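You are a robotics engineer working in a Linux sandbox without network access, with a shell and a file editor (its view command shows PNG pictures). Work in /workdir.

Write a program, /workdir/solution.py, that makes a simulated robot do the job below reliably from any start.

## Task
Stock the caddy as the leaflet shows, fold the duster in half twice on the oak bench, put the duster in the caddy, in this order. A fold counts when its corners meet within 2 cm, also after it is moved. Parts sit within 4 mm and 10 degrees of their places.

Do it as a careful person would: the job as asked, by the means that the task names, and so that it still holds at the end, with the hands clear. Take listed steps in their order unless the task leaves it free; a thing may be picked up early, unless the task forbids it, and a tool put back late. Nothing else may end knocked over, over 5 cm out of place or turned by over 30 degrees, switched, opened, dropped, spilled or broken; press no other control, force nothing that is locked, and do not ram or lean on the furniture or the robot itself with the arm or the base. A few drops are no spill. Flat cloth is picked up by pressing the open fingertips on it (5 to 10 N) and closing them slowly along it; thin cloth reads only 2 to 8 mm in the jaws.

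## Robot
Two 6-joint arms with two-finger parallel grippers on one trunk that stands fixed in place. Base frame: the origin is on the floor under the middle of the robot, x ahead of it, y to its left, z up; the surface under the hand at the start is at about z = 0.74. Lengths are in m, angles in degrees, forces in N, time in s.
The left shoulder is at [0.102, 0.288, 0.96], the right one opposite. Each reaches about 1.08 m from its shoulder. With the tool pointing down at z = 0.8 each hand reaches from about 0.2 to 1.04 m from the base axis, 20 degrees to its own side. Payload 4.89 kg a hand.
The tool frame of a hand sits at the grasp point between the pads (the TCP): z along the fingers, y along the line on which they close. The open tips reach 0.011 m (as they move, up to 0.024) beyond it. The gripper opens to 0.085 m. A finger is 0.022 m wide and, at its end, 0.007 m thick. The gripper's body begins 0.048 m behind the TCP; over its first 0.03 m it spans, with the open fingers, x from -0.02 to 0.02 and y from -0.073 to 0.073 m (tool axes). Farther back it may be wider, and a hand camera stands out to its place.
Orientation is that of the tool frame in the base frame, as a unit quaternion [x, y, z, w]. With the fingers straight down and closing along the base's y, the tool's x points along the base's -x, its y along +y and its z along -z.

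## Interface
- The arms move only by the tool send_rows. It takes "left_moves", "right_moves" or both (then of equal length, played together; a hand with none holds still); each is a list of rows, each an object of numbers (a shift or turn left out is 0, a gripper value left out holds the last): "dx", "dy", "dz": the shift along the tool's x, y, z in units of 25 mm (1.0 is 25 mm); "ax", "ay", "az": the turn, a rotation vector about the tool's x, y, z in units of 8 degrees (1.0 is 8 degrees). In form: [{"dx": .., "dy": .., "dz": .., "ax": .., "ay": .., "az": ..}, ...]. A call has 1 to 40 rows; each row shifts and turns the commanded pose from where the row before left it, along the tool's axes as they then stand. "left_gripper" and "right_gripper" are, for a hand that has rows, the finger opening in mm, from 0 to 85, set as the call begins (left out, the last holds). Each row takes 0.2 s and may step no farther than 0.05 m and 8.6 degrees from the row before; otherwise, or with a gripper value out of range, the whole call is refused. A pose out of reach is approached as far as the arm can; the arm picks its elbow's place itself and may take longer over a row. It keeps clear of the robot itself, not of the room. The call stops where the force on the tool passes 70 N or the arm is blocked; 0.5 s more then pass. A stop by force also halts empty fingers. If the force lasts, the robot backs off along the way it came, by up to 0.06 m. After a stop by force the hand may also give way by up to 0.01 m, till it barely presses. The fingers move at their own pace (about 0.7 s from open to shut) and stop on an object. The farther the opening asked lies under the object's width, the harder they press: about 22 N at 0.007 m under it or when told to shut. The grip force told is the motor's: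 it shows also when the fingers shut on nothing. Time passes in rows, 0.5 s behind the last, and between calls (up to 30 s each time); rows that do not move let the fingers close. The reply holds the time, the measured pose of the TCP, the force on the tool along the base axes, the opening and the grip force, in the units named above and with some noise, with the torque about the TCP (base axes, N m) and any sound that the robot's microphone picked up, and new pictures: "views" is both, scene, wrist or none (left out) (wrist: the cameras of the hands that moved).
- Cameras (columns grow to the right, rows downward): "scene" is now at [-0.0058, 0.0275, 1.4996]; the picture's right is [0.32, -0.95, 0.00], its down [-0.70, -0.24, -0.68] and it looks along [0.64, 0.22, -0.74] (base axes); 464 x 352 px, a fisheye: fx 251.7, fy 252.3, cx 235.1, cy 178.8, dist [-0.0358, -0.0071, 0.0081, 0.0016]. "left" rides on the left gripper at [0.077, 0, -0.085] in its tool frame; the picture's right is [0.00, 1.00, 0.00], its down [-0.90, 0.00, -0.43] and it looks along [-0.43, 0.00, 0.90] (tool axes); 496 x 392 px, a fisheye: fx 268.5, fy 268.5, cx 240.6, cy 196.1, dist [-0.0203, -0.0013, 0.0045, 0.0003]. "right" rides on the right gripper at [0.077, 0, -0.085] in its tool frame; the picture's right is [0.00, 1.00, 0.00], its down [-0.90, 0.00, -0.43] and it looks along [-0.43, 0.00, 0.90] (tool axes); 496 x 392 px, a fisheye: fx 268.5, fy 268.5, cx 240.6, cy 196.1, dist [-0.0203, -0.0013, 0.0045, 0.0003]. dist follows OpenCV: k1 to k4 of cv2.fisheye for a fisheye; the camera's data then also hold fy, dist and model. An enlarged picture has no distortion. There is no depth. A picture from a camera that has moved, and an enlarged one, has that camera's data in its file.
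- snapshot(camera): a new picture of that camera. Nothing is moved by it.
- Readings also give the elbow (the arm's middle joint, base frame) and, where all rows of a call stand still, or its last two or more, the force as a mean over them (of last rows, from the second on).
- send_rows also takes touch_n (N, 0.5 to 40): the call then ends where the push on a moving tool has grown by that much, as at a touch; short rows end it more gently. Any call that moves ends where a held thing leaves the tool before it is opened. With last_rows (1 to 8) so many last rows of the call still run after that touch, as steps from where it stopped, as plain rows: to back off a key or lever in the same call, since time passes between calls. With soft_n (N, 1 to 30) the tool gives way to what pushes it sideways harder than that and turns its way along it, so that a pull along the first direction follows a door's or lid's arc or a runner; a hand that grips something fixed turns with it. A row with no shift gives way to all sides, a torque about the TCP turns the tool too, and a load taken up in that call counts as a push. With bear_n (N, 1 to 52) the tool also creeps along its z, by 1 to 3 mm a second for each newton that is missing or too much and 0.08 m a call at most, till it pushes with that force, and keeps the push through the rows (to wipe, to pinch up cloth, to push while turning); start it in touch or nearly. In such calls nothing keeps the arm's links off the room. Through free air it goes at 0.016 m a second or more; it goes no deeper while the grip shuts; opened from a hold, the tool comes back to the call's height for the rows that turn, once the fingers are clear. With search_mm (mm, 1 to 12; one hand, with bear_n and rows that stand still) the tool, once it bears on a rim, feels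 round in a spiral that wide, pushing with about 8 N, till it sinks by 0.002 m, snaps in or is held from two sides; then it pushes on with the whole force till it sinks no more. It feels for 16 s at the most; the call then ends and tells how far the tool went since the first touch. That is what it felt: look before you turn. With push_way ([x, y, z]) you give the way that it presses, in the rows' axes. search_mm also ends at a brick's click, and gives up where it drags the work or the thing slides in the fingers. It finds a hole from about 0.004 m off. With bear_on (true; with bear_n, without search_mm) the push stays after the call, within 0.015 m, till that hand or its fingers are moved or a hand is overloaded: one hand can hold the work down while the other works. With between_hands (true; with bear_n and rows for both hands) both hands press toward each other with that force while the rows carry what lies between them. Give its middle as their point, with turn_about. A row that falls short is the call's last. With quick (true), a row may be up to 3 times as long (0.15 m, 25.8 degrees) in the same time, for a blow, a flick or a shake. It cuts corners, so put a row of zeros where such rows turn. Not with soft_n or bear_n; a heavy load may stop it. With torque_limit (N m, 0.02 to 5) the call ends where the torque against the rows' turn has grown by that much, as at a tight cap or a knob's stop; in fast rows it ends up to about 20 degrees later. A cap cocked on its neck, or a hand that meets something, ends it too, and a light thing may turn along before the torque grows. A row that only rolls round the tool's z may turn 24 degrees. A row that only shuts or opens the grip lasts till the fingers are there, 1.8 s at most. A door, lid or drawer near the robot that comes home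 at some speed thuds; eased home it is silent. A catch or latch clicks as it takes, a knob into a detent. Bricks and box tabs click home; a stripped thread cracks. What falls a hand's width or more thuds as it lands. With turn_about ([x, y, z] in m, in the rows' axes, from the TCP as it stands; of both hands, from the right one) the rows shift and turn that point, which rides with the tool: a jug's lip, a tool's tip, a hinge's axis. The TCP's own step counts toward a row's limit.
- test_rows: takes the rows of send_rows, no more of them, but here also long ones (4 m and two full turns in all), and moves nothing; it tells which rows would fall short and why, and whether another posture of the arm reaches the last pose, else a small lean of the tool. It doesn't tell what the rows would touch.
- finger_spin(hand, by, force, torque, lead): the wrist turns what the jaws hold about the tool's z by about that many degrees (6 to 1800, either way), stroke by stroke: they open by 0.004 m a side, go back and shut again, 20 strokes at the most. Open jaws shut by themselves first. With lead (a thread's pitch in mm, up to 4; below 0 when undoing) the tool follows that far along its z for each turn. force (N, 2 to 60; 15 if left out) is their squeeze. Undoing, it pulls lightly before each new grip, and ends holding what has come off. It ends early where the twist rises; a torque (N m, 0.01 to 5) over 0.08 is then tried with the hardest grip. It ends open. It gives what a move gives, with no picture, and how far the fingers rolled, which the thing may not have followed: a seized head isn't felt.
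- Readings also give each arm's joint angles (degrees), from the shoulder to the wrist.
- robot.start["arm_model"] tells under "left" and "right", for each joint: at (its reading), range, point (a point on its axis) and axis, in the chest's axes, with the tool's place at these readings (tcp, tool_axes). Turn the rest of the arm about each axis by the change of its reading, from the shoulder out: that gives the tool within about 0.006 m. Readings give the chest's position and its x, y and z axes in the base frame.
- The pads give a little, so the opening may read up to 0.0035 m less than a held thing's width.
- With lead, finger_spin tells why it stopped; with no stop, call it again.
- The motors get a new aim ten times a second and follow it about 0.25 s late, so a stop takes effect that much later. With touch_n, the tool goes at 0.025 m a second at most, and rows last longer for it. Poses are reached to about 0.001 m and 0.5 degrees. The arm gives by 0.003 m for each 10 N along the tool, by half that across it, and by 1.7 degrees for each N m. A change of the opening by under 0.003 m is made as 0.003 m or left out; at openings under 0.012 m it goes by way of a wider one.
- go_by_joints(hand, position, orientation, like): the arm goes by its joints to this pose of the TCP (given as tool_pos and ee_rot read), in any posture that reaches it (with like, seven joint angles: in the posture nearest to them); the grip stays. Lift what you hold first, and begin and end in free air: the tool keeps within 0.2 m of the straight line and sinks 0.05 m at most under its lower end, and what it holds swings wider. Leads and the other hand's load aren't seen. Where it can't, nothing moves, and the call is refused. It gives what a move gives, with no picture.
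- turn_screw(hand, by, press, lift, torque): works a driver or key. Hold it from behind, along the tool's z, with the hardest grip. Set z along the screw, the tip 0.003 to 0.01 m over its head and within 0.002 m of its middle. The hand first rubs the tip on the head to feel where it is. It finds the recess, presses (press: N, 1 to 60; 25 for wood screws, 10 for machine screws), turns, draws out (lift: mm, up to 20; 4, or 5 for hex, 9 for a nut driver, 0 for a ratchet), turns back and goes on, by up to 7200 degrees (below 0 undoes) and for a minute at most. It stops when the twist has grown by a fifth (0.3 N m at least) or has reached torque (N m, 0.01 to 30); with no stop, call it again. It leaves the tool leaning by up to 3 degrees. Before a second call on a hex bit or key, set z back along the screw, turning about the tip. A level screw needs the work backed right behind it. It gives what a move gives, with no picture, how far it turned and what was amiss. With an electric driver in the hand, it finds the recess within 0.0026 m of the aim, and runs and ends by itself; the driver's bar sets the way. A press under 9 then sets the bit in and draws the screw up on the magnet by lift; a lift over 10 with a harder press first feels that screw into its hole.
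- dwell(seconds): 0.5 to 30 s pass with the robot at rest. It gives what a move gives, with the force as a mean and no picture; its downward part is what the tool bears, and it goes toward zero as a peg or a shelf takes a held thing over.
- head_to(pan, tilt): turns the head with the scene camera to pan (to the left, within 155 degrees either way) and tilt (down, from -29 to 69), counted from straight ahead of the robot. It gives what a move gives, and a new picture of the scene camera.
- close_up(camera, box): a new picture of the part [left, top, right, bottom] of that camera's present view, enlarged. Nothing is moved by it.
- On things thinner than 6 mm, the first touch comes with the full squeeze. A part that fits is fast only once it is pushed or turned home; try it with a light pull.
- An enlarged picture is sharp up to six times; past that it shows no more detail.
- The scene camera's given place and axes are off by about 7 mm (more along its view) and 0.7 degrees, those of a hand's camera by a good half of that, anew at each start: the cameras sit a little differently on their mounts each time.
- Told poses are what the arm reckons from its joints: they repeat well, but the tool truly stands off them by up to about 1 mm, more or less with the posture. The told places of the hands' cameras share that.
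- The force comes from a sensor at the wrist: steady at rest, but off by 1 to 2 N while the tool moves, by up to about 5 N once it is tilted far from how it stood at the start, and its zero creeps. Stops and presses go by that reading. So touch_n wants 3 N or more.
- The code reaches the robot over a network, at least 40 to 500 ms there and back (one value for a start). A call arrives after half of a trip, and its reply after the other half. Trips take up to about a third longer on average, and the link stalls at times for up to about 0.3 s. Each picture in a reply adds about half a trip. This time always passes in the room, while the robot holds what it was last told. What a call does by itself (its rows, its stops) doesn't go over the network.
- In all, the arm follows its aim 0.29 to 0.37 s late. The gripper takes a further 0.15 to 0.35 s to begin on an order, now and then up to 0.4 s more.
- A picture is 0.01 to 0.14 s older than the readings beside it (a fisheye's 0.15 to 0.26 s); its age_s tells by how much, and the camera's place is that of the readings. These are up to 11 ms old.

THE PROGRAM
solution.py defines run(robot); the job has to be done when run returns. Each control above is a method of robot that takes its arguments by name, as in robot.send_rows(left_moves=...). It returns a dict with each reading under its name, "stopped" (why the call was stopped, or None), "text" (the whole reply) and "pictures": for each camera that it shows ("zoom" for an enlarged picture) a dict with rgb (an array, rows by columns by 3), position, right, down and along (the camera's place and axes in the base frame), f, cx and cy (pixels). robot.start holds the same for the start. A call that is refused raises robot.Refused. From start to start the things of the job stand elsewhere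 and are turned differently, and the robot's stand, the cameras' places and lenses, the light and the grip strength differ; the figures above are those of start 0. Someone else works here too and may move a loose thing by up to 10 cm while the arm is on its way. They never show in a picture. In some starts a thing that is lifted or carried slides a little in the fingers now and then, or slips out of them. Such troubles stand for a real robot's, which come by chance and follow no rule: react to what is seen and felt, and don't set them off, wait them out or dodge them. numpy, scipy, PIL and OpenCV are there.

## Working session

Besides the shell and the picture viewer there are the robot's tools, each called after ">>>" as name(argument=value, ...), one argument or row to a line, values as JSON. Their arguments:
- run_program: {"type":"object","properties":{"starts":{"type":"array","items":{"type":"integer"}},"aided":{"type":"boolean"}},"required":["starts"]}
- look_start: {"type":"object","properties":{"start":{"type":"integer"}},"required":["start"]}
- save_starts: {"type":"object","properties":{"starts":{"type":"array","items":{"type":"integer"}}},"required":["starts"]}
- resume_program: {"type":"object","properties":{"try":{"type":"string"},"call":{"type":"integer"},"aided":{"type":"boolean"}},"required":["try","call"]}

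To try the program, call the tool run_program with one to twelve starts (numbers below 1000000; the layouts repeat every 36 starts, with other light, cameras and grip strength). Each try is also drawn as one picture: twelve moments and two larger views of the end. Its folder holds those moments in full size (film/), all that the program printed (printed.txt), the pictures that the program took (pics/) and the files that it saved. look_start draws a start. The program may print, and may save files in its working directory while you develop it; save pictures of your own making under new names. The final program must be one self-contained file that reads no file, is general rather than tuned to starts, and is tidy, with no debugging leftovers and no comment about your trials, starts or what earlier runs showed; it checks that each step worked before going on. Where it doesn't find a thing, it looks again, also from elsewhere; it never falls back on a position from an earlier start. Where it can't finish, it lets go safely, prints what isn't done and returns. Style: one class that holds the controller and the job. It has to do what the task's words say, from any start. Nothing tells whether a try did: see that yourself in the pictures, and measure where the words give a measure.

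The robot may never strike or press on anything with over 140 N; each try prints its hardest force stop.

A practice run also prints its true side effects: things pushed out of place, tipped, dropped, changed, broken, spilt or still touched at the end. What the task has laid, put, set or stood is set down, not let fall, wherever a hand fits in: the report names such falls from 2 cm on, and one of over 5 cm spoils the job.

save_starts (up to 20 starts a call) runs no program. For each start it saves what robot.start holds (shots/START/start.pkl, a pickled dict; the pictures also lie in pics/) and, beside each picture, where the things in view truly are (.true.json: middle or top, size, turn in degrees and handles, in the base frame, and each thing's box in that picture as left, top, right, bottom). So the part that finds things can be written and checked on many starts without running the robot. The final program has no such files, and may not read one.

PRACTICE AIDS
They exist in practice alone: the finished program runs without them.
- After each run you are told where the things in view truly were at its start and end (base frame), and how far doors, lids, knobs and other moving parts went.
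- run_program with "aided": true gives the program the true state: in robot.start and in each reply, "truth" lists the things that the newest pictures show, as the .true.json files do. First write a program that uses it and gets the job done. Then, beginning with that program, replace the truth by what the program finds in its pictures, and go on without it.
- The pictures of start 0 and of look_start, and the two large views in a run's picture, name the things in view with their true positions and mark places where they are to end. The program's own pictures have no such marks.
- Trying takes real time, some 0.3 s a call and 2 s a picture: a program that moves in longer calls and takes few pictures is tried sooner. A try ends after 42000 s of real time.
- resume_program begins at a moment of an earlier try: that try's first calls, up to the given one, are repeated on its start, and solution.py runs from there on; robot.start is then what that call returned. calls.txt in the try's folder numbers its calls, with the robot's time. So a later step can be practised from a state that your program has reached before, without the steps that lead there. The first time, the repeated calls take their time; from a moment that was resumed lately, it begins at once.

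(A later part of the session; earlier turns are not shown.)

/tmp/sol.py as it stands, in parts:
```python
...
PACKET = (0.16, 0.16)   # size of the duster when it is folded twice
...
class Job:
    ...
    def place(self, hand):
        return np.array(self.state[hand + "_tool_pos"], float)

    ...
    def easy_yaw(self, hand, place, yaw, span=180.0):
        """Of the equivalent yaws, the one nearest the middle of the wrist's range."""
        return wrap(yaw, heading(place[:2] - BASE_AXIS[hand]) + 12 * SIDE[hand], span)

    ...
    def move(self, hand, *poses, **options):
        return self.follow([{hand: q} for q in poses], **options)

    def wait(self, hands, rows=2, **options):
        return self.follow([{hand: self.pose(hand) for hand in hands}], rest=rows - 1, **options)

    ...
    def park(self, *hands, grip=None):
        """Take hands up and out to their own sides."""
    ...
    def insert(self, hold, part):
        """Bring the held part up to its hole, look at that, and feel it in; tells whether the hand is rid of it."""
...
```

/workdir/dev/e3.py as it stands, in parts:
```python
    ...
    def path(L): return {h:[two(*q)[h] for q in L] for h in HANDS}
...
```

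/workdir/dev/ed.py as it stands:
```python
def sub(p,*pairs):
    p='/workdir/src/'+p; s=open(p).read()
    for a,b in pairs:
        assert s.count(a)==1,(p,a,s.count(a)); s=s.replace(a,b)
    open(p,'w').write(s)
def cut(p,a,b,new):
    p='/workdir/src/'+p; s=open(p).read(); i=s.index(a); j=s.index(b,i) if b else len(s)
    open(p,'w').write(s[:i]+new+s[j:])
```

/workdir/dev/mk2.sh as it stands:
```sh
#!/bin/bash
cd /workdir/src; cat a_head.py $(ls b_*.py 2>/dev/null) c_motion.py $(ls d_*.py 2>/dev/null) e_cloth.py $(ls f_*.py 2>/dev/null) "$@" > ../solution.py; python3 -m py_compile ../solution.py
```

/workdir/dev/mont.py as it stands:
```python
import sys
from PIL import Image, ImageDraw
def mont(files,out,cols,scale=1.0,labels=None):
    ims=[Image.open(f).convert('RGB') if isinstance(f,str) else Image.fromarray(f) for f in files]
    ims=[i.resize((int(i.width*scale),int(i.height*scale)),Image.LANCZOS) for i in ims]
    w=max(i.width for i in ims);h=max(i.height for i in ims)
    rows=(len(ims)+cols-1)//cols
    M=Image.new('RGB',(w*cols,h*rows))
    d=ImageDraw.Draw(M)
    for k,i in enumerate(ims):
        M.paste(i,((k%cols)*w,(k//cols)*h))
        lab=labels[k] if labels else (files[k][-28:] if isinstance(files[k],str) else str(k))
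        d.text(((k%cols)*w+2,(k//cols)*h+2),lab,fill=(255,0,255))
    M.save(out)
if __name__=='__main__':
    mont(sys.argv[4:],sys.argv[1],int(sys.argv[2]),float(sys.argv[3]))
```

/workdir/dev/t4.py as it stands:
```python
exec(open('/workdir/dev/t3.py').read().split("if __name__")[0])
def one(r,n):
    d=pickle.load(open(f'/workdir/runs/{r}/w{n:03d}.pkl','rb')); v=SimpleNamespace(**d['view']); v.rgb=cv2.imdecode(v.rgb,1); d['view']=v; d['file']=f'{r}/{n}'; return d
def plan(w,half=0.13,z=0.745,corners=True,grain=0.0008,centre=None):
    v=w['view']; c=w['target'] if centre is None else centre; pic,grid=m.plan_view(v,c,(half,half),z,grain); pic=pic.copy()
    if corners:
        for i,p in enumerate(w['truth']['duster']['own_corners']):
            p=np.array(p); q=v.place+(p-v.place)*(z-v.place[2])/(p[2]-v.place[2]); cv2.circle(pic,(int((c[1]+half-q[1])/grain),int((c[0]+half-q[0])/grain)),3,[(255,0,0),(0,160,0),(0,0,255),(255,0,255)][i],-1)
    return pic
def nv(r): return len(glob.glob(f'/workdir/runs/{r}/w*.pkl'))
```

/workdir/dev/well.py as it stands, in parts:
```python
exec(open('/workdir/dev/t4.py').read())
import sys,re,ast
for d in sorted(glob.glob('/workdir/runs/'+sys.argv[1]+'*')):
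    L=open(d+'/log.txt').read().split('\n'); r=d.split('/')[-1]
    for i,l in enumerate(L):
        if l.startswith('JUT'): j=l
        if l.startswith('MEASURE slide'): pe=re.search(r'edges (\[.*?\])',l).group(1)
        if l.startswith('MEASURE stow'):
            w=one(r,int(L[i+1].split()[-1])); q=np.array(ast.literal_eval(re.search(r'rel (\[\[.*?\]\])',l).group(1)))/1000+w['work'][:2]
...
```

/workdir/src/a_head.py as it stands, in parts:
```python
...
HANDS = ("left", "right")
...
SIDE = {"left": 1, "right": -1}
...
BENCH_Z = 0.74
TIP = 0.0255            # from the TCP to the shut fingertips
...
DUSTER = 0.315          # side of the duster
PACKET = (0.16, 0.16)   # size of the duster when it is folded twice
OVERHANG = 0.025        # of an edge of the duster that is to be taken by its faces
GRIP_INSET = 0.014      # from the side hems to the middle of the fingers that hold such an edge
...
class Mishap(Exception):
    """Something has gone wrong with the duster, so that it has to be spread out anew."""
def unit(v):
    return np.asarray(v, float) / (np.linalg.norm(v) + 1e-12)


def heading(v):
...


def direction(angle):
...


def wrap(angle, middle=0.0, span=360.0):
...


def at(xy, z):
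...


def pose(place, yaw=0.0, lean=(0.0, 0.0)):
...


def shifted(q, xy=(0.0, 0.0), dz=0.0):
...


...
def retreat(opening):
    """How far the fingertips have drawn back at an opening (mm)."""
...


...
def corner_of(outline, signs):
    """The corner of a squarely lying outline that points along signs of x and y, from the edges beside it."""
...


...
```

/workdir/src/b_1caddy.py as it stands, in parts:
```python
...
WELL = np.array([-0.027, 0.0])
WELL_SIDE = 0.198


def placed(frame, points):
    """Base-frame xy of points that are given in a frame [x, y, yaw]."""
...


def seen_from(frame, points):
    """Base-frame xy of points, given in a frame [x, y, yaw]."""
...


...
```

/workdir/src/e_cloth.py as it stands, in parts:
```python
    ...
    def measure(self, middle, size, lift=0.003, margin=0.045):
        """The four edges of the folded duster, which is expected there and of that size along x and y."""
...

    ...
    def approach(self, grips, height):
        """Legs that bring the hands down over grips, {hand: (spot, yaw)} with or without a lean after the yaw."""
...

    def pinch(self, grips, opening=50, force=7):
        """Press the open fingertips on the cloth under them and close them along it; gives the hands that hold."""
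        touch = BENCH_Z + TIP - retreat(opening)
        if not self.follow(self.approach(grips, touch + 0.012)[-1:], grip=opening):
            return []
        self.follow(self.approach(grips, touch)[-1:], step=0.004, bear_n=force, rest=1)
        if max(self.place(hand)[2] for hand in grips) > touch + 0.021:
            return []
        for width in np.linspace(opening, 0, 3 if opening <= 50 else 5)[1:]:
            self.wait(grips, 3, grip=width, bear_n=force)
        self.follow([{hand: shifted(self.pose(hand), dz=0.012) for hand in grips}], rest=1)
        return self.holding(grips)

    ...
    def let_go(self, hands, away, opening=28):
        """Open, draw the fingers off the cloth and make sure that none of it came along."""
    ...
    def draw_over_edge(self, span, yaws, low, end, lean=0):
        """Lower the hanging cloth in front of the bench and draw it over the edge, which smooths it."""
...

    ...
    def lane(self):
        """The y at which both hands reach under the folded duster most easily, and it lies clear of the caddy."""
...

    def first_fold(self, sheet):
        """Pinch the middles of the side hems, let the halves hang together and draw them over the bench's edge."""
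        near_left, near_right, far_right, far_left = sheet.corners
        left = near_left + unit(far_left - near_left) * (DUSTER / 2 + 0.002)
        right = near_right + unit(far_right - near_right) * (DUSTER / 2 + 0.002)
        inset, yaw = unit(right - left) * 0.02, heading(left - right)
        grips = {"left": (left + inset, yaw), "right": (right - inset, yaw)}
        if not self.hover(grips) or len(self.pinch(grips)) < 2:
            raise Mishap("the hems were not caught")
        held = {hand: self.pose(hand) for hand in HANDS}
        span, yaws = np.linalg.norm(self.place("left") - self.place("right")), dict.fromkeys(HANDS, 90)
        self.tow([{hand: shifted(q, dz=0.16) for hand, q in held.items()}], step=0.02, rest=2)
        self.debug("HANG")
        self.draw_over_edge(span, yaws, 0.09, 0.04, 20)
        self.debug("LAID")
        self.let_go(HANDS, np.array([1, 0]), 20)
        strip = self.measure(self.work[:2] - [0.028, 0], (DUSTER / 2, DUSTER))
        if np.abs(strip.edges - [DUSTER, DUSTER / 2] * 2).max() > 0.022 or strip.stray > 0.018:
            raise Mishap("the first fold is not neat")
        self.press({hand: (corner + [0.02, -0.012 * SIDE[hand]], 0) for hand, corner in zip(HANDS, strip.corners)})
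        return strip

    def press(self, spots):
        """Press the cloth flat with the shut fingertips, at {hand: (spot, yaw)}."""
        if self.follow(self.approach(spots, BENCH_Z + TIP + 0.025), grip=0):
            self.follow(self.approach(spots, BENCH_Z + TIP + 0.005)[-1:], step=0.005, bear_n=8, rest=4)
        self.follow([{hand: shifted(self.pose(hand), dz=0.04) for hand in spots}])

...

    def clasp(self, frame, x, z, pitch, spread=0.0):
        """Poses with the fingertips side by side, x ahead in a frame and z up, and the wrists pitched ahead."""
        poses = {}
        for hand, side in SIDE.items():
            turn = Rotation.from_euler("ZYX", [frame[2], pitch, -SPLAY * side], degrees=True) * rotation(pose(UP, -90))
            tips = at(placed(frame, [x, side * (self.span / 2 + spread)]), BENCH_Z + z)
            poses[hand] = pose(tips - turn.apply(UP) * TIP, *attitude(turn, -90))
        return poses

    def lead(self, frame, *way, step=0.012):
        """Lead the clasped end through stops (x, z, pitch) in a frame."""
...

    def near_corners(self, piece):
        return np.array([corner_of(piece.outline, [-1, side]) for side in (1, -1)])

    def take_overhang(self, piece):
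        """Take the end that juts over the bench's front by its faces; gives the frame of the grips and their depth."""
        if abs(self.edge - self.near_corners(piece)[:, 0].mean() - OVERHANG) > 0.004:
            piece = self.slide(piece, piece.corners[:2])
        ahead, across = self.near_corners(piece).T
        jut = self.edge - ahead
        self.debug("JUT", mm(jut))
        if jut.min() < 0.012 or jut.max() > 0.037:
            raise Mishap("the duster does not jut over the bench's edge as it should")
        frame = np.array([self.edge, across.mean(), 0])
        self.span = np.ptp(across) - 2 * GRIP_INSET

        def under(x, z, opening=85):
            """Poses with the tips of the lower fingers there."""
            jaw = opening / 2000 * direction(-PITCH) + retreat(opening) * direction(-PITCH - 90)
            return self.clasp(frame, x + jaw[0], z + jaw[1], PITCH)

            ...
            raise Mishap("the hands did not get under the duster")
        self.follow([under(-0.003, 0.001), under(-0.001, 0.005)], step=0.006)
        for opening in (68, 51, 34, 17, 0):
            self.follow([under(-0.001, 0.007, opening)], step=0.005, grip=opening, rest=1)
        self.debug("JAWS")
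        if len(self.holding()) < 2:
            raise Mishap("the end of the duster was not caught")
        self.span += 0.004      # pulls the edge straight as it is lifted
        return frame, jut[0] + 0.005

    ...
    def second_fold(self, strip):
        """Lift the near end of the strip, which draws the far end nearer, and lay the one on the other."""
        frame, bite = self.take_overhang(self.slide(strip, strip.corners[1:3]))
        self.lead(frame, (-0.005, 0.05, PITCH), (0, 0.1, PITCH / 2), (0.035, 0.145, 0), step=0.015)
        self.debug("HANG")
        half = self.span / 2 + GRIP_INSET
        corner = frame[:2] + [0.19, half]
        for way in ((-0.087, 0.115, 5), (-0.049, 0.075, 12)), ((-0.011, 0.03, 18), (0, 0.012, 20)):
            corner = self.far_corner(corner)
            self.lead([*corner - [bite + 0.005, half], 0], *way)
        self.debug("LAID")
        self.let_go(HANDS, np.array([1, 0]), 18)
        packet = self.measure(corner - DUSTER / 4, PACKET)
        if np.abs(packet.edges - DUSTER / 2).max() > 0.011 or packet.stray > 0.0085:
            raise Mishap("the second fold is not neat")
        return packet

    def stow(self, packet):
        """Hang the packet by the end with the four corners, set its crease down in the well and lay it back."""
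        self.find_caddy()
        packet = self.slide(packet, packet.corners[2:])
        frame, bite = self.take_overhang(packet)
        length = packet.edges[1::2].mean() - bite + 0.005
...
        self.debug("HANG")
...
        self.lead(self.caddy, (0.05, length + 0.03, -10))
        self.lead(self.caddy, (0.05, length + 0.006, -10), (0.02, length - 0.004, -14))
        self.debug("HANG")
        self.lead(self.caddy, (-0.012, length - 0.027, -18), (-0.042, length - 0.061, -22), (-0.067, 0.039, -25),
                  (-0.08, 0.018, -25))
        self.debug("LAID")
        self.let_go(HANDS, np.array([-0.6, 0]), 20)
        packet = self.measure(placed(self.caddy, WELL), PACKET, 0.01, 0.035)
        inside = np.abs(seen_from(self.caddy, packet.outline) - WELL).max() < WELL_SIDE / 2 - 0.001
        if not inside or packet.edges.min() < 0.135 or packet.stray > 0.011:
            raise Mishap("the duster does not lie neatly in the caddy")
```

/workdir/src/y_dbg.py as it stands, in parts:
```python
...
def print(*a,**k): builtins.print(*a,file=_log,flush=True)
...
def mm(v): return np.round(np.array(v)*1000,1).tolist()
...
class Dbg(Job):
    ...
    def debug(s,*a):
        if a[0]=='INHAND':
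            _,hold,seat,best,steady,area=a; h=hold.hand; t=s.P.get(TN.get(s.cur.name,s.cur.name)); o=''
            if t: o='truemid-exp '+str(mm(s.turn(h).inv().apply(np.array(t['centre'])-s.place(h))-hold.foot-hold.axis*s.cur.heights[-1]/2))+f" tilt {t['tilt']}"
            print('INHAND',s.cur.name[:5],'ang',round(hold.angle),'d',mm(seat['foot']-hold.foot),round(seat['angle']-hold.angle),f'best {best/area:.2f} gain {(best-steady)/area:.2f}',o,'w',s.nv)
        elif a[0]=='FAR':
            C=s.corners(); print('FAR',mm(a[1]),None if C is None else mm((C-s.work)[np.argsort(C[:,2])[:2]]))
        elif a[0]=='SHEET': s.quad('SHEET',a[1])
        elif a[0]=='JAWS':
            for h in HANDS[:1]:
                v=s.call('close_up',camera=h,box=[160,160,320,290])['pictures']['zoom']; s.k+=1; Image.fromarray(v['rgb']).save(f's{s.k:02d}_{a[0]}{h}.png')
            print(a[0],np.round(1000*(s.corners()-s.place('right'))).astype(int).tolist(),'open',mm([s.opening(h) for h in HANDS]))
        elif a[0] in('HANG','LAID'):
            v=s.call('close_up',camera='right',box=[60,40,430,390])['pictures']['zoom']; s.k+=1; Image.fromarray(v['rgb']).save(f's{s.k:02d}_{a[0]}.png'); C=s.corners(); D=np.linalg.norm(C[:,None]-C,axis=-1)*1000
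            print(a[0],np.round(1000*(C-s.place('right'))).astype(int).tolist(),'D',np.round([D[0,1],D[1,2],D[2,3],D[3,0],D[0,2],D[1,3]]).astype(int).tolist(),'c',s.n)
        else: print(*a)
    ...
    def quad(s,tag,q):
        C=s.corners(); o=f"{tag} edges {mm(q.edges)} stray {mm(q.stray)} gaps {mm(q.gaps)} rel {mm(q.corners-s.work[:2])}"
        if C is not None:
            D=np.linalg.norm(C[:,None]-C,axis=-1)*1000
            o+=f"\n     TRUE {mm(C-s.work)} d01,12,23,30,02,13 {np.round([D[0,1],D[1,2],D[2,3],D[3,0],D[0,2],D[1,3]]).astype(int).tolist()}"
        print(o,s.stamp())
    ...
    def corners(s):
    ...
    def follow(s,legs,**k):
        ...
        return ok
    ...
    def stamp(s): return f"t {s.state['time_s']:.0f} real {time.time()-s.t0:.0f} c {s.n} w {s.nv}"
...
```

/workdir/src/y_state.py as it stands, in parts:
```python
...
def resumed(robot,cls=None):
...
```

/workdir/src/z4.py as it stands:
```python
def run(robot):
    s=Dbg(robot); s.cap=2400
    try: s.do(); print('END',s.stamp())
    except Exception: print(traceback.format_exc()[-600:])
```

```bash
cd /workdir && cat > /tmp/p.py <<'E'
exec(open('/workdir/dev/ed.py').read())
cut('e_cloth.py','    def press(self, spots):','    def clasp(self','''    def press(self, spots, floor=BENCH_Z):
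        """Press the cloth flat with the shut fingertips, at {hand: (spot, yaw)}."""
        if self.follow(self.approach(spots, floor + TIP + 0.022), grip=0):
            self.wait(spots, 9, bear_n=8)
            self.debug("PRESS", [(self.state[h + "_wrist_force"], mm(self.place(h)[2] - floor - TIP)) for h in spots])
        self.follow([{hand: shifted(self.pose(hand), dz=0.04) for hand in spots}])

    def slide(self, middle, axis, goal):
        """Press on the middle of the folded duster, turn its axis toward the robot and slide it to the goal."""
        turn = wrap(180 - heading(axis), -45)
        yaw = self.easy_yaw("right", middle, heading(axis) + 90 + turn / 2) - turn / 2
        touch = BENCH_Z + TIP - retreat(85) + 0.005
        self.park("left")
        if not self.follow(self.approach({"right": (middle, yaw)}, touch + 0.015), grip=85, rest=3):
            raise Mishap("the hand did not get onto the duster")
        self.debug("FREE", self.state["right_wrist_force"])
        force = self.FORCE + max(0.0, self.state["right_wrist_force"][2])
        self.move("right", pose(at(middle, touch + 0.003), yaw), step=0.004, bear_n=force, rest=4)
        self.debug("DOWN", self.state["right_wrist_force"], mm(self.place("right")[2] - touch))
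        level = self.place("right")[2]
        self.move("right", pose(at(goal, level), yaw + turn), step=0.008, swing=5, bear_n=force, rest=1)
        self.debug("SLID", round(turn), self.state["right_wrist_force"], mm(self.place("right") - at(goal, touch)), round(self.pose("right")[3] - yaw))
        self.move("right", shifted(self.pose("right"), dz=0.06), step=0.02)
        return turn

    FORCE = 4

    def turn_round(self, piece, axis):
        """Turn the folded duster where it lies, until the end that the axis points to faces the robot."""
        for _ in range(4):
            middle = piece.corners.mean(0)
            turn = self.slide(middle, axis, middle)
            piece = self.measure(middle, np.full(2, piece.edges.max()))
            ends = ((piece.corners + np.roll(piece.corners, -1, 0)) / 2 - piece.corners.mean(0))[piece.edges < 0.22]
            axis = max(ends, key=lambda end: unit(end) @ direction(180 - turn / 5), default=-axis)
            if abs(wrap(heading(axis) - 180)) < 5:
                return piece
        raise Mishap("the duster would not turn")

    def jut_out(self, piece):
        """Slide the near end over the bench's front; gives the frame and the overhang of its left corner.

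        An overhang droops and looks shorter than it is, so it is reckoned from the far end.
        """
        def end(sign):
            return np.array([corner_of(piece.outline, [sign, side]) for side in (1, -1)])

        lengths = np.linalg.norm(end(1) - end(-1), axis=1)
        for attempt in range(5):
            axis = unit(piece.corners[:2].mean(0) - piece.corners[2:].mean(0))
            jut = self.edge - (end(1)[:, 0] + axis[0] * lengths)
            self.debug("JUT", mm(jut), mm(self.edge - end(-1)[:, 0]), round(wrap(heading(axis) - 180), 1))
            if attempt and abs(jut.max() - OVERHANG) < 0.003 and abs(axis[1]) < 0.035:
                self.span = np.ptp(end(-1)[:, 1]) - 2 * GRIP_INSET
                return np.array([self.edge, end(-1)[:, 1].mean(), 0]), jut[0]
            middle = end(1).mean(0) + axis * lengths.mean() / 2
            square = np.max(end(1) @ axis + lengths) - middle @ axis
            goal = np.array([self.edge - OVERHANG + square, self.lane()])
            self.slide(middle, axis, goal)
            piece = self.measure(goal, (lengths.mean(), DUSTER / 2))
        raise Mishap("the duster does not jut over the bench's edge as it should")

''')
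cut('e_cloth.py','    def near_corners(self','        def under(x','''    def take_overhang(self, piece):
        """Take the near end by its faces; gives the frame of the grips and their depth."""
        frame, jut = self.jut_out(piece)

''')
sub('e_cloth.py',
('return frame, jut[0] + 0.005','return frame, jut + 0.003'),
('self.take_overhang(self.slide(strip, strip.corners[1:3]))','self.take_overhang(self.turn_round(strip, strip.corners[1] - strip.corners[0]))'),
('''        packet = self.slide(packet, packet.corners[2:])
''','''        packet = self.turn_round(packet, packet.corners[3] - packet.corners[0])
'''),
('self.draw_over_edge(span, yaws, 0.09, 0.04, 20)','self.draw_over_edge(span, yaws, 0.09, 0.052, 20)'),
('self.work[:2] - [0.028, 0]','self.work[:2] - [0.018, 0]'),
('''        self.press({hand: (corner + [0.02, -0.012 * SIDE[hand]], 0) for hand, corner in zip(HANDS, strip.corners)})
''','''        self.press({hand: (corner + [0.012, -0.012 * SIDE[hand]], 0) for hand, corner in zip(HANDS, strip.corners)})
'''),
('''            raise Mishap("the second fold is not neat")
''','''            raise Mishap("the second fold is not neat")
        self.park("right")
        self.press({"left": (packet.corners[3] - 0.012, 0)})
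'''),
)
sub('a_head.py',('OVERHANG = 0.025','OVERHANG = 0.024'))
E
python /tmp/p.py; python dev/mkres.py 066_start254; cat > src/z5.py <<'E'
def run(robot):
    s=resumed(robot); s.cap=s.state['time_s']+500
    try:
        strip=s.measure(s.work[:2]-[0.028,0],(DUSTER/2,DUSTER))
        s.press({hand: (corner + [0.012, -0.012 * SIDE[hand]], 0) for hand, corner in zip(HANDS, strip.corners)})
        s.stow(s.second_fold(strip)); print('DONE',s.stamp())
    except Exception: print(traceback.format_exc()[-400:])
E
bash dev/mk2.sh y_dbg.py y_state.py z5.py; cut -c1-100 src/y_state.py | head -1
```

```text
STATES=[{'name': '066_start254', 'keys': [[0.5247, 0.2925, 0.8671], [0.5267, 0.2712, 0.8081], [0.528
```

>>> resume_program(
  try="066_start254",
  call=466,
  aided=true,
)

```text
start 254: the program ran to its end; ended at 899 s after 33 calls; force stops 0; side effects: none; picture: runs/067_start254/film.png
truly, at the start (base frame, m): stubby brush middle [0.524, 0.291, 0.786], turned -1.0 degrees; air puffer middle [0.649, 0.345, 0.795], turned 60.0 degrees; cleaner bottle middle [0.656, 0.254, 0.754], turned 0.0 degrees; swab tube middle [0.483, 0.337, 0.783], turned -104.0 degrees; duster middle [0.684, 0.045, 0.758], its own corners [[0.628, 0.005, 0.741], [0.589, 0.09, 0.741], [0.742, 0.022, 0.741], [0.697, -0.048, 0.741]], 24% lying open; oak bench top [0.728, 0.03, 0.74], turned -90.0 degrees; caddy top [0.571, -0.275, 0.746], turned -90.0 degrees; caddy middle [0.598, -0.275, 0.755], turned -90.0 degrees; cleaning job board middle [0.598, 0.365, 0.744], turned -90.0 degrees; leaflet middle [0.895, 0.088, 0.873], turned -85.0 degrees
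truly, at the end (base frame, m): stubby brush middle [0.688, -0.207, 0.791], turned 66.0 degrees; air puffer middle [0.69, -0.259, 0.8], turned -57.0 degrees; cleaner bottle middle [0.691, -0.313, 0.79], turned 102.0 degrees; swab tube middle [0.691, -0.361, 0.788], turned 123.0 degrees; duster middle [0.541, 0.06, 0.742], its own corners [[0.38, 0.065, 0.713], [0.376, 0.066, 0.721], [0.654, 0.19, 0.745], [0.655, 0.187, 0.743]], 51% lying open; oak bench top [0.728, 0.03, 0.74], turned -90.0 degrees; caddy top [0.561, -0.286, 0.746], turned -89.0 degrees; cleaning job board middle [0.598, 0.365, 0.744], turned -90.0 degrees; leaflet middle [0.895, 0.088, 0.873], turned -85.0 degrees
```

```bash
cd /workdir && grep -v "truth:\|SURVEY" runs/067_*/log.txt | sed 's/ gaps.*//; s/ d01.*\] t/ t/' | cut -c1-160
```

```text
STATE 066_start254
MEASURE run edges [316.2, 158.3, 316.3, 158.6] stray 4.2
     TRUE [[-110.8, -161.1, 1.0], [-110.8, -159.1, 3.0], [-111.8, 155.9, 4.0], [-108.8, 154.9, 2.0]] t 816 real 1365 c 3 w 1
PRESS [([-2.6, 0.6, 9.3], 1.2), ([-0.7, -0.1, 1.0], 8.0)]
FREE [-0.5, 0.4, 0.7]
DOWN [-0.2, -0.4, 0.3] 1.3
SLID -90 [-0.1, -0.6, 3.5] [-0.3, 0.4, -3.8] -90
MEASURE turn_round edges [158.5, 320.3, 159.5, 305.7] stray 11.2
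     TRUE [[-198.8, -3.1, -26.0], [-202.8, -2.1, -18.0], [69.2, 136.9, 5.0], [70.2, 133.9, 3.0]] t 845 real 1412 c 13 w 2
FREE [-0.5, 0.6, 1.0]
DOWN [0.1, -0.5, 1.6] 1.8
SLID -26 [-0.2, 0.6, 1.8] [-0.4, -0.1, -3.7] -26
MEASURE turn_round edges [158.5, 320.5, 159.6, 305.9] stray 11.3
     TRUE [[-198.8, -3.1, -26.0], [-202.8, -2.1, -18.0], [69.2, 136.9, 5.0], [70.2, 133.9, 3.0]] t 863 real 1434 c 19 w 3
FREE [0.0, -0.4, 1.8]
DOWN [-0.9, -0.2, 1.2] 1.3
SLID -26 [-0.5, 0.0, 4.0] [0.1, -0.2, -4.3] -26
MEASURE turn_round edges [158.9, 321.1, 159.5, 303.6] stray 11.1
     TRUE [[-197.8, 5.9, -27.0], [-201.8, 6.9, -19.0], [76.2, 130.9, 5.0], [77.2, 127.9, 3.0]] t 881 real 1456 c 25 w 4
FREE [0.1, -0.6, 1.7]
DOWN [0.2, 0.1, 1.8] 3.1
SLID -23 [-0.7, -0.5, 1.9] [0.1, -0.1, -3.2] -23
MEASURE turn_round edges [158.8, 321.0, 159.4, 303.3] stray 10.9
     TRUE [[-197.8, 5.9, -27.0], [-201.8, 6.9, -19.0], [76.2, 130.9, 5.0], [77.2, 127.9, 3.0]] t 898 real 1479 c 31 w 5
~~~~~~~~~~~^^^^^^^
  File "solution.py", line 1354, in second_fold
    frame, bite = self.take_overhang(self.turn_round(strip, strip.corners[1] - strip.corners[0]))
                                     ~~~~~~~~~~~~~~~^^^^^^^^^^^^^^^^^^^^^^^^^^^^^^^^^^^^^^^^^^^^
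  File "solution.py", line 1281, in turn_round
    raise Mishap("the duster would not turn")
<run_path>.Mishap: the duster would not turn
```

```bash
cd /workdir && cat > /tmp/p.py <<'E'
exec(open('/workdir/dev/ed.py').read())
sub('e_cloth.py',
('''    def pinch(self, grips, opening=50, force=7):''','''    def bear_down(self, hands, force):
        """Sink from just above the cloth until the hands press with that force; gives what the sensors read for it."""
        def pushes():
            return np.array([self.state[hand + "_wrist_force"][2] for hand in hands])

        reading = float(force + np.clip(pushes().mean(), -1.5, 3))
        free = pushes()
        for _ in range(10):
            self.wait(hands, 5, bear_n=reading)
            if pushes().min() > reading - 0.3 * force:
                break
        self.debug("BEAR", free, pushes(), _, [mm(self.place(h)[2] - BENCH_Z - TIP) for h in hands])
        return reading

    def pinch(self, grips, opening=50, force=7):'''),
('''touch + 0.012)[-1:], grip=opening):
            return []
        self.follow(self.approach(grips, touch)[-1:], step=0.004, bear_n=force, rest=1)
''','''touch + 0.011)[-1:], grip=opening, rest=2):
            return []
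        force = self.bear_down(grips, force)
'''),
('''floor + TIP + 0.022), grip=0):
            self.wait(spots, 9, bear_n=8)
            self.debug("PRESS", [(self.state[h + "_wrist_force"], mm(self.place(h)[2] - floor - TIP)) for h in spots])
''','''floor + TIP + 0.018), grip=0, rest=2):
            self.bear_down(spots, 8)
'''),
('''        touch = BENCH_Z + TIP - retreat(85) + 0.005
''',''),
('touch + 0.015), grip=85, rest=3)','BENCH_Z + TIP - retreat(85) + 0.014), grip=85, rest=2)'),
)
cut('e_cloth.py','        self.debug("FREE"','        self.move("right", shifted(self.pose("right"), dz=0.06)','''        force = self.bear_down(["right"], 5)
        self.move("right", pose(at(goal, self.place("right")[2]), yaw + turn), step=0.008, swing=5, bear_n=force, rest=1)
        self.debug("SLID", round(turn), self.state["right_wrist_force"])
''')
sub('e_cloth.py',('''    FORCE = 4

''',''))
E
python /tmp/p.py; bash dev/mk2.sh y_dbg.py y_state.py z5.py
```

```text
(no output)
```

>>> resume_program(
  try="066_start254",
  call=466,
  aided=true,
)

```text
start 254: the program ran to its end; ended at 1049 s after 96 calls; force stops 0; side effects: none; picture: runs/068_start254/film.png
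truly, at the start (base frame, m): stubby brush middle [0.524, 0.291, 0.786], turned -1.0 degrees; air puffer middle [0.649, 0.345, 0.795], turned 60.0 degrees; cleaner bottle middle [0.656, 0.254, 0.754], turned 0.0 degrees; swab tube middle [0.483, 0.337, 0.783], turned -104.0 degrees; duster middle [0.684, 0.045, 0.758], its own corners [[0.628, 0.005, 0.741], [0.589, 0.09, 0.741], [0.742, 0.022, 0.741], [0.697, -0.048, 0.741]], 24% lying open; oak bench top [0.728, 0.03, 0.74], turned -90.0 degrees; caddy top [0.571, -0.275, 0.746], turned -90.0 degrees; caddy middle [0.598, -0.275, 0.755], turned -90.0 degrees; cleaning job board middle [0.598, 0.365, 0.744], turned -90.0 degrees; leaflet middle [0.895, 0.088, 0.873], turned -85.0 degrees
truly, at the end (base frame, m): stubby brush middle [0.688, -0.207, 0.791], turned 66.0 degrees; air puffer middle [0.69, -0.259, 0.8], turned -57.0 degrees; cleaner bottle middle [0.691, -0.313, 0.79], turned 102.0 degrees; swab tube middle [0.691, -0.361, 0.788], turned 123.0 degrees; duster middle [0.558, -0.288, 0.749], its own corners [[0.493, -0.361, 0.76], [0.482, -0.364, 0.753], [0.485, -0.366, 0.749], [0.486, -0.365, 0.747]], 26% lying open; oak bench top [0.728, 0.03, 0.74], turned -90.0 degrees; caddy top [0.561, -0.286, 0.746], turned -89.0 degrees; caddy middle [0.588, -0.285, 0.755], turned -89.0 degrees; cleaning job board middle [0.598, 0.365, 0.744], turned -90.0 degrees
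```

```bash
cd /workdir && grep -v "truth:\|SURVEY" runs/068_*/log.txt | sed 's/ gaps.*//; s/ d01,12,23,30,02,13//; s/ real.*//; s/\.0,/,/g; s/, /,/g' | cut -c1-160
```

```text
STATE 066_start254
MEASURE run edges [316.2,158.4,316.4,158.7] stray 4.2
     TRUE [[-110.8,-161.1,1.0],[-110.8,-159.1,3.0],[-111.8,155.9,4.0],[-108.8,154.9,2.0]] [3,315,4,316,317,314] t 816
BEAR [-0.5  1.2] [11.4  8.1] 2 [1,0.8]
BEAR [1.3] [5.9] 1 [-12.7]
SLID -90 [-1.7,-0.2,7.6]
MEASURE turn_round edges [157.1,312.5,159.2,300.2] stray 6.1
     TRUE [[-189.8,65.9,-18.0],[-192.8,66.9,-11.0],[116.2,80.9,6.0],[115.2,77.9,4.0]] [8,310,4,306,307,309] t 850
JUT [21.9,17.8] [21.8,17.8] 2.4
BEAR [1.1] [6.] 2 [-12.8]
SLID -2 [-0.6,2.4,5.5]
MEASURE jut_out edges [157.4,306.8,159.2,298.1] stray 7.6
     TRUE [[-187.8,24.9,-15.0],[-190.8,25.9,-7.0],[117.2,21.9,6.0],[116.2,18.9,4.0]] [9,308,4,305,306,307] t 871
JUT [22.3,24.1] [21,18.0] -0.8
JAWS [[12,138,-20],[-6,139,5],[298,149,-23],[298,146,-25]] open [3.6,2.3]
HANG [[-2,143,-23],[-2,144,7],[209,160,-164],[209,157,-166]] D [30,272,4,255,254,273] c 36
FAR [78.5,34.6] [[75.2,31.9,4.0],[75.2,34.9,6.0]]
FAR [77,36.1] [[75.2,31.9,4.0],[75.2,34.9,6.0]]
LAID [[-9,142,-21],[1,143,6],[26,149,-31],[25,146,-33]] D [29,45,4,36,37,46] c 41
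MEASURE second_fold edges [158.8,155.5,159.7,160.2] stray 2.5
     TRUE [[68.2,22.9,20.0],[86.2,28.9,6.0],[81.2,32.9,3.0],[80.2,30.9,1.0]] [24,7,3,24,24,8] t 921
BEAR [0.] [6.9] 1 [3.2]
CADDY [ 0.5873 -0.2851  1.5   ] [0.588,-0.285,0.755] t 942
BEAR [1.4] [5.7] 2 [-10.8]
SLID -176 [0.2,-0.2,7.0]
MEASURE turn_round edges [157.9,160.9,159.2,157.5] stray 2.7
     TRUE [[-65.8,-115.1,14.0],[-78.8,-118.1,6.0],[-72.8,-123.1,3.0],[-72.8,-121.1,1.0]] [16,8,3,16,15,8] t 969
JUT [-86.2,-88.2] [-86.2,-88.2] 0.8
BEAR [0.8] [5.1] 1 [-11.0]
SLID -1 [1.9,1.3,5.7]
MEASURE jut_out edges [159.2,160.8,159.8,154.5] stray 2.9
     TRUE [[-174.8,-133.1,14.0],[-187.8,-136.1,5.0],[-182.8,-141.1,2.0],[-181.8,-138.1,0.0]] [16,8,4,16,16,8] t 989
JUT [22.4,21.4] [21.4,20.4] 0.4
JAWS [[6,0,-8],[1,-2,-2],[5,-6,-8],[6,-3,-11]] open [3.9,4.7]
HANG [[3,-1,-10],[1,-2,-2],[1,-6,-9],[1,-3,-12]] D [8,8,4,3,5,10] c 82
HANG [[3,0,-9],[0,-2,-2],[2,-5,-9],[1,-2,-12]] D [8,8,4,4,5,10] c 86
LAID [[5,0,-9],[1,-2,-3],[3,-6,-9],[4,-3,-11]] D [7,7,4,4,6,9] c 88
MEASURE stow edges [157.5,158.3,158.8,154.2] stray 2.1
     TRUE [[-84.8,-420.1,20.0],[-95.8,-423.1,13.0],[-92.8,-425.1,9.0],[-91.8,-424.1,7.0]] [13,5,2,15,14,7] t 1048
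DONE t 1048
```

```bash
cd /workdir && cat > /tmp/p.py <<'E'
exec(open('/workdir/dev/ed.py').read())
sub('e_cloth.py',
('turn = self.slide(middle, axis, middle)\n            piece = self.measure(middle,','goal = np.array([self.work[0], middle[1]])\n            turn = self.slide(middle, axis, goal)\n            piece = self.measure(goal,'),
('self.draw_over_edge(span, yaws, 0.09, 0.052, 20)','self.draw_over_edge(span, yaws, 0.09, 0.045, 20)'),
('self.work[:2] - [0.018, 0]','self.work[:2] - [0.024, 0]'),
('''            raise Mishap("the duster does not lie neatly in the caddy")
''','''            raise Mishap("the duster does not lie neatly in the caddy")
        spot = np.maximum(seen_from(self.caddy, packet.corners[1]) + 0.012, WELL - WELL_SIDE / 2 + 0.02)
        self.press({"right": (placed(self.caddy, spot), self.caddy[2])}, WELL_Z)
        self.debug("FINAL")
'''))
sub('b_1caddy.py',('WELL_SIDE = 0.198','WELL_SIDE = 0.198\nWELL_Z = 0.746'))
sub('y_dbg.py',("        elif a[0]=='SHEET'","        elif a[0]=='FINAL': s.measure(placed(s.caddy, WELL), PACKET, 0.01, 0.035)\n        elif a[0]=='BEAR':\n            if a[3]>3 or min(a[2])<4 or max(a[2])>14 or abs(a[1]).max()>3: print(*a)\n        elif a[0]=='SLID': pass\n        elif a[0]=='SHEET'"))
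E
python /tmp/p.py; sed -i "s/elif tag in('second_fold','stow'): o+=f\" | {'F2' if tag\[1\]=='e' else 'ST'} w{w} max {D.max():.0f} {E}\"/elif tag in('second_fold','stow'): o+=f\" | {'F2' if tag[1]=='e' else 'ST'} w{w} max {D.max():.0f} {E}\"\n            elif tag=='debug': o+=f' | END {D.max():.0f}'\n            elif tag=='turn_round' and 'F2' in o: o+=f' ({D.max():.0f})'/; s/l\[:60\]/l[:5 if l[0]=='D' else 60]/" dev/g.py; python dev/well.py 066 2>&1 | cut -c1-170; python dev/fl.py 12 066_start252 066_start261 | tail -3
```

```text
066_start252 yaw 0 [[-85, 79], [-82, -78], [74, -81], [72, 78]] [158.2, 154.0, 159.6, 152.8] JUT [24.5, 22.4] z [13, 9, 6, 9]
066_start253 yaw 0 [[-82, 80], [-80, -78], [78, -82], [75, 77]] [161.2, 157.0, 158.9, 156.3] JUT [23.8, 19.8] z [10, 9, 3, 1]
066_start255 yaw 0 [[-81, 80], [-80, -76], [76, -79], [73, 78]] [158.4, 156.9, 157.9, 152.8] JUT [22.9, 19.9] z [1, 8, 8, 15]
066_start256 yaw 0 [[-84, 79], [-80, -79], [75, -80], [71, 79]] [158.3, 155.5, 160.2, 153.1] JUT [23.7, 21.7] z [4, 7, 1, 3]
066_start257 yaw 0 [[-84, 86], [-103, -73], [48, -91], [70, 64]] [161.8, 160.3, 157.4, 154.0] JUT [22.5, 25.5] z [19, 21, 29, 1]
066_start258 yaw 0 [[-92, 86], [-102, -78], [54, -79], [52, 78]] [159.6, 160.7, 159.6, 161.6] JUT [23.1, 23.1] z [6, 13, 19, 14]
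066_start258 yaw 0 [[-86, 82], [-89, -78], [68, -84], [68, 75]] [161.6, 160.7, 160.2, 147.8] JUT [23.5, 23.5] z [3, 3, 15, 1]
066_start259 yaw 0 [[-82, 82], [-84, -80], [72, -80], [72, 77]] [162.4, 163.3, 160.4, 153.2] JUT [23.0, 23.0] z [19, 17, 18, 9]
066_start262 yaw 2 [[-79, 78], [-77, -78], [79, -79], [76, 80]] [157.5, 155.8, 159.3, 156.1] JUT [23.7, 18.7] z [1, 12, 11, 9]
066_start263 yaw 0 [[-82, 80], [-85, -77], [75, -77], [74, 81]] [160.9, 161.3, 157.9, 157.7] JUT [23.4, 27.4] z [9, 11, 1, 1]
```

View /tmp/a.png

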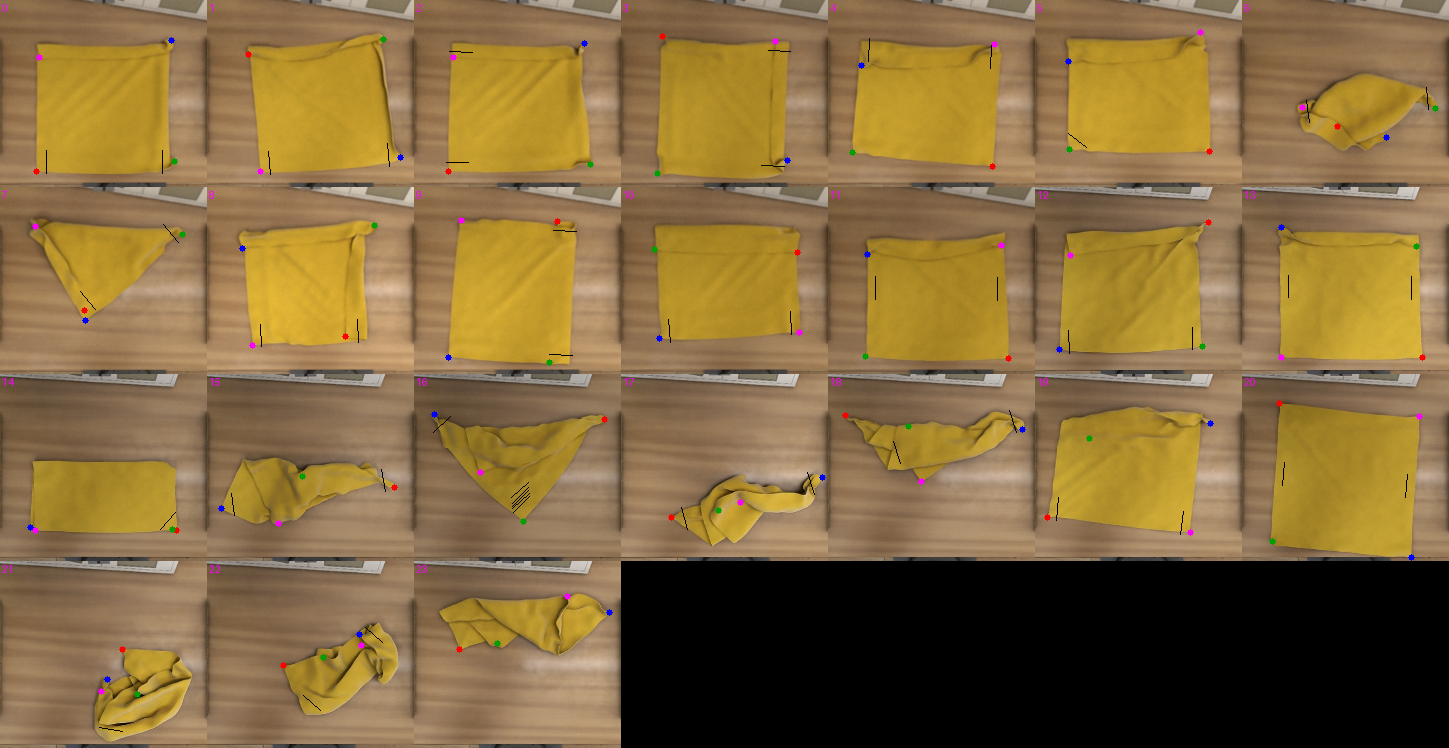

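```bash
cd /workdir && ls runs/066_start257/s*.png runs/066_start258/s*.png | xargs -n1 basename | tr '\n' ' '; python - <<'E'
import sys,glob; sys.path.insert(0,'/workdir/dev')
from mont import mont
from PIL import Image; import numpy as np, cv2
exec(open('/workdir/dev/t4.py').read())
F=[]
for r,k,n in [('066_start257',199,0),('066_start258',192,0),('066_start263',167,0)]:
    S=sorted(glob.glob(f'/workdir/runs/{r}/s[0-9]*.png'))
    J=[i for i,f in enumerate(S) if 'JAWS' in f and 'HANG' in S[i+2]][n]
    F+=[cv2.resize(np.array(Image.open(f).convert('RGB')),(400,360)) for f in S[J+1:J+4]]+[cv2.resize(plan(one(r,k),0.13),(360,360))]
mont(F,'/tmp/a.png',4,0.8)
E
```

```text
s01_HANG.png s02_LAID.png s03_HANG.png s04_LAID.png s05_HANG.png s06_LAID.png s07_JAWSleft.png s08_HANG.png s09_LAID.png s10_JAWSleft.png s11_HANG.png s12_HANG.png s13_LAID.png s14_HANG.png s15_LAID.png s01_HANG.png s02_LAID.png s03_HANG.png s04_LAID.png s05_JAWSleft.png s06_HANG.png s07_LAID.png s08_JAWSleft.png s09_HANG.png s10_HANG.png s11_LAID.png s12_HANG.png s13_LAID.png s14_JAWSleft.png s15_HANG.png s16_LAID.png s17_JAWSleft.png s18_HANG.png s19_HANG.png s20_LAID.png 
```

View /tmp/a.png

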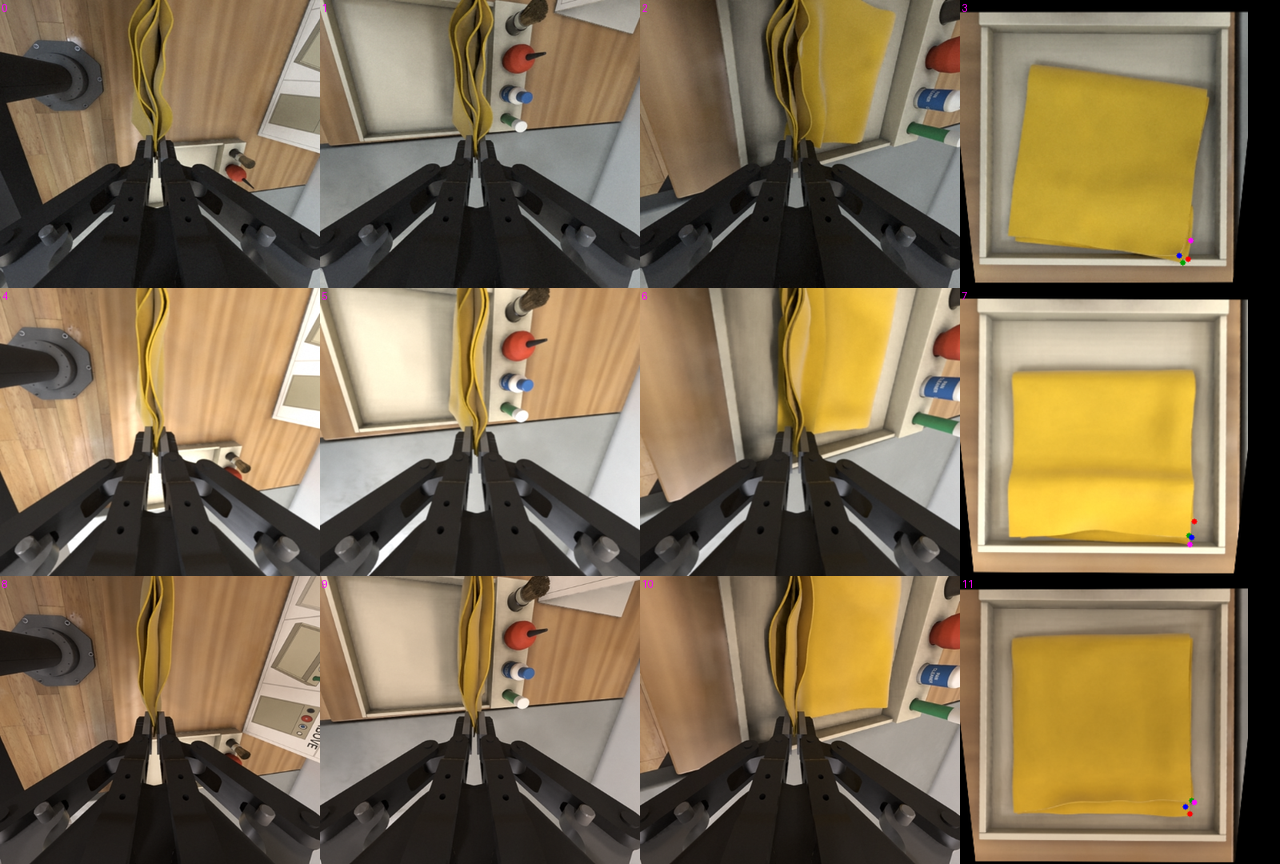

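```bash
cd /workdir && cat > /tmp/p.py <<'E'
exec(open('/workdir/dev/ed.py').read())
cut('e_cloth.py','        self.lead(self.caddy, (0.05, length + 0.03','        self.debug("LAID")\n        self.let_go(HANDS, np.array([-0.6','''        self.lead(self.caddy, (0.035, length + 0.04, -10), (0.035, length + 0.014, -10), (0.07, length + 0.014, -10))
        self.debug("HANG")
        self.lead(self.caddy, (0.07, length + 0.005, -10), (0.04, length - 0.005, -14), (0.008, length - 0.028, -18),
                  (-0.022, length - 0.062, -22), (-0.05, 0.036, -25), (-0.079, 0.018, -25))
''')
sub('e_cloth.py',('set its crease down in the well and lay it back','stand it at the well\'s far wall and lay it back'))
E
python /tmp/p.py; sed -i 's/s.cap=2400/s.cap=2200/' src/z4.py; bash dev/mk2.sh y_dbg.py z4.py; sed -n '/def stow/,$p' src/e_cloth.py
```

```text
    def stow(self, packet):
        """Hang the packet by the end with the four corners, stand it at the well's far wall and lay it back."""
        self.find_caddy()
        packet = self.turn_round(packet, packet.corners[3] - packet.corners[0])
        frame, bite = self.take_overhang(packet)
        length = packet.edges[1::2].mean() - bite + 0.005
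        self.lead(frame, (0, 0.05, PITCH), (0.025, 0.12, PITCH / 2), (0.06, 0.19, -10), step=0.015)
        self.debug("HANG")
        self.lead(self.caddy, (0, 0.19, -10), step=0.02)
        self.lead(self.caddy, (0.035, length + 0.04, -10), (0.035, length + 0.014, -10), (0.07, length + 0.014, -10))
        self.debug("HANG")
        self.lead(self.caddy, (0.07, length + 0.005, -10), (0.04, length - 0.005, -14), (0.008, length - 0.028, -18),
                  (-0.022, length - 0.062, -22), (-0.05, 0.036, -25), (-0.079, 0.018, -25))
        self.debug("LAID")
        self.let_go(HANDS, np.array([-0.6, 0]), 20)
        packet = self.measure(placed(self.caddy, WELL), PACKET, 0.01, 0.035)
        inside = np.abs(seen_from(self.caddy, packet.outline) - WELL).max() < WELL_SIDE / 2 - 0.001
        if not inside or packet.edges.min() < 0.135 or packet.stray > 0.011:
            raise Mishap("the duster does not lie neatly in the caddy")
        spot = np.maximum(seen_from(self.caddy, packet.corners[1]) + 0.012, WELL - WELL_SIDE / 2 + 0.02)
        self.press({"right": (placed(self.caddy, spot), self.caddy[2])}, WELL_Z)
        self.debug("FINAL")
```

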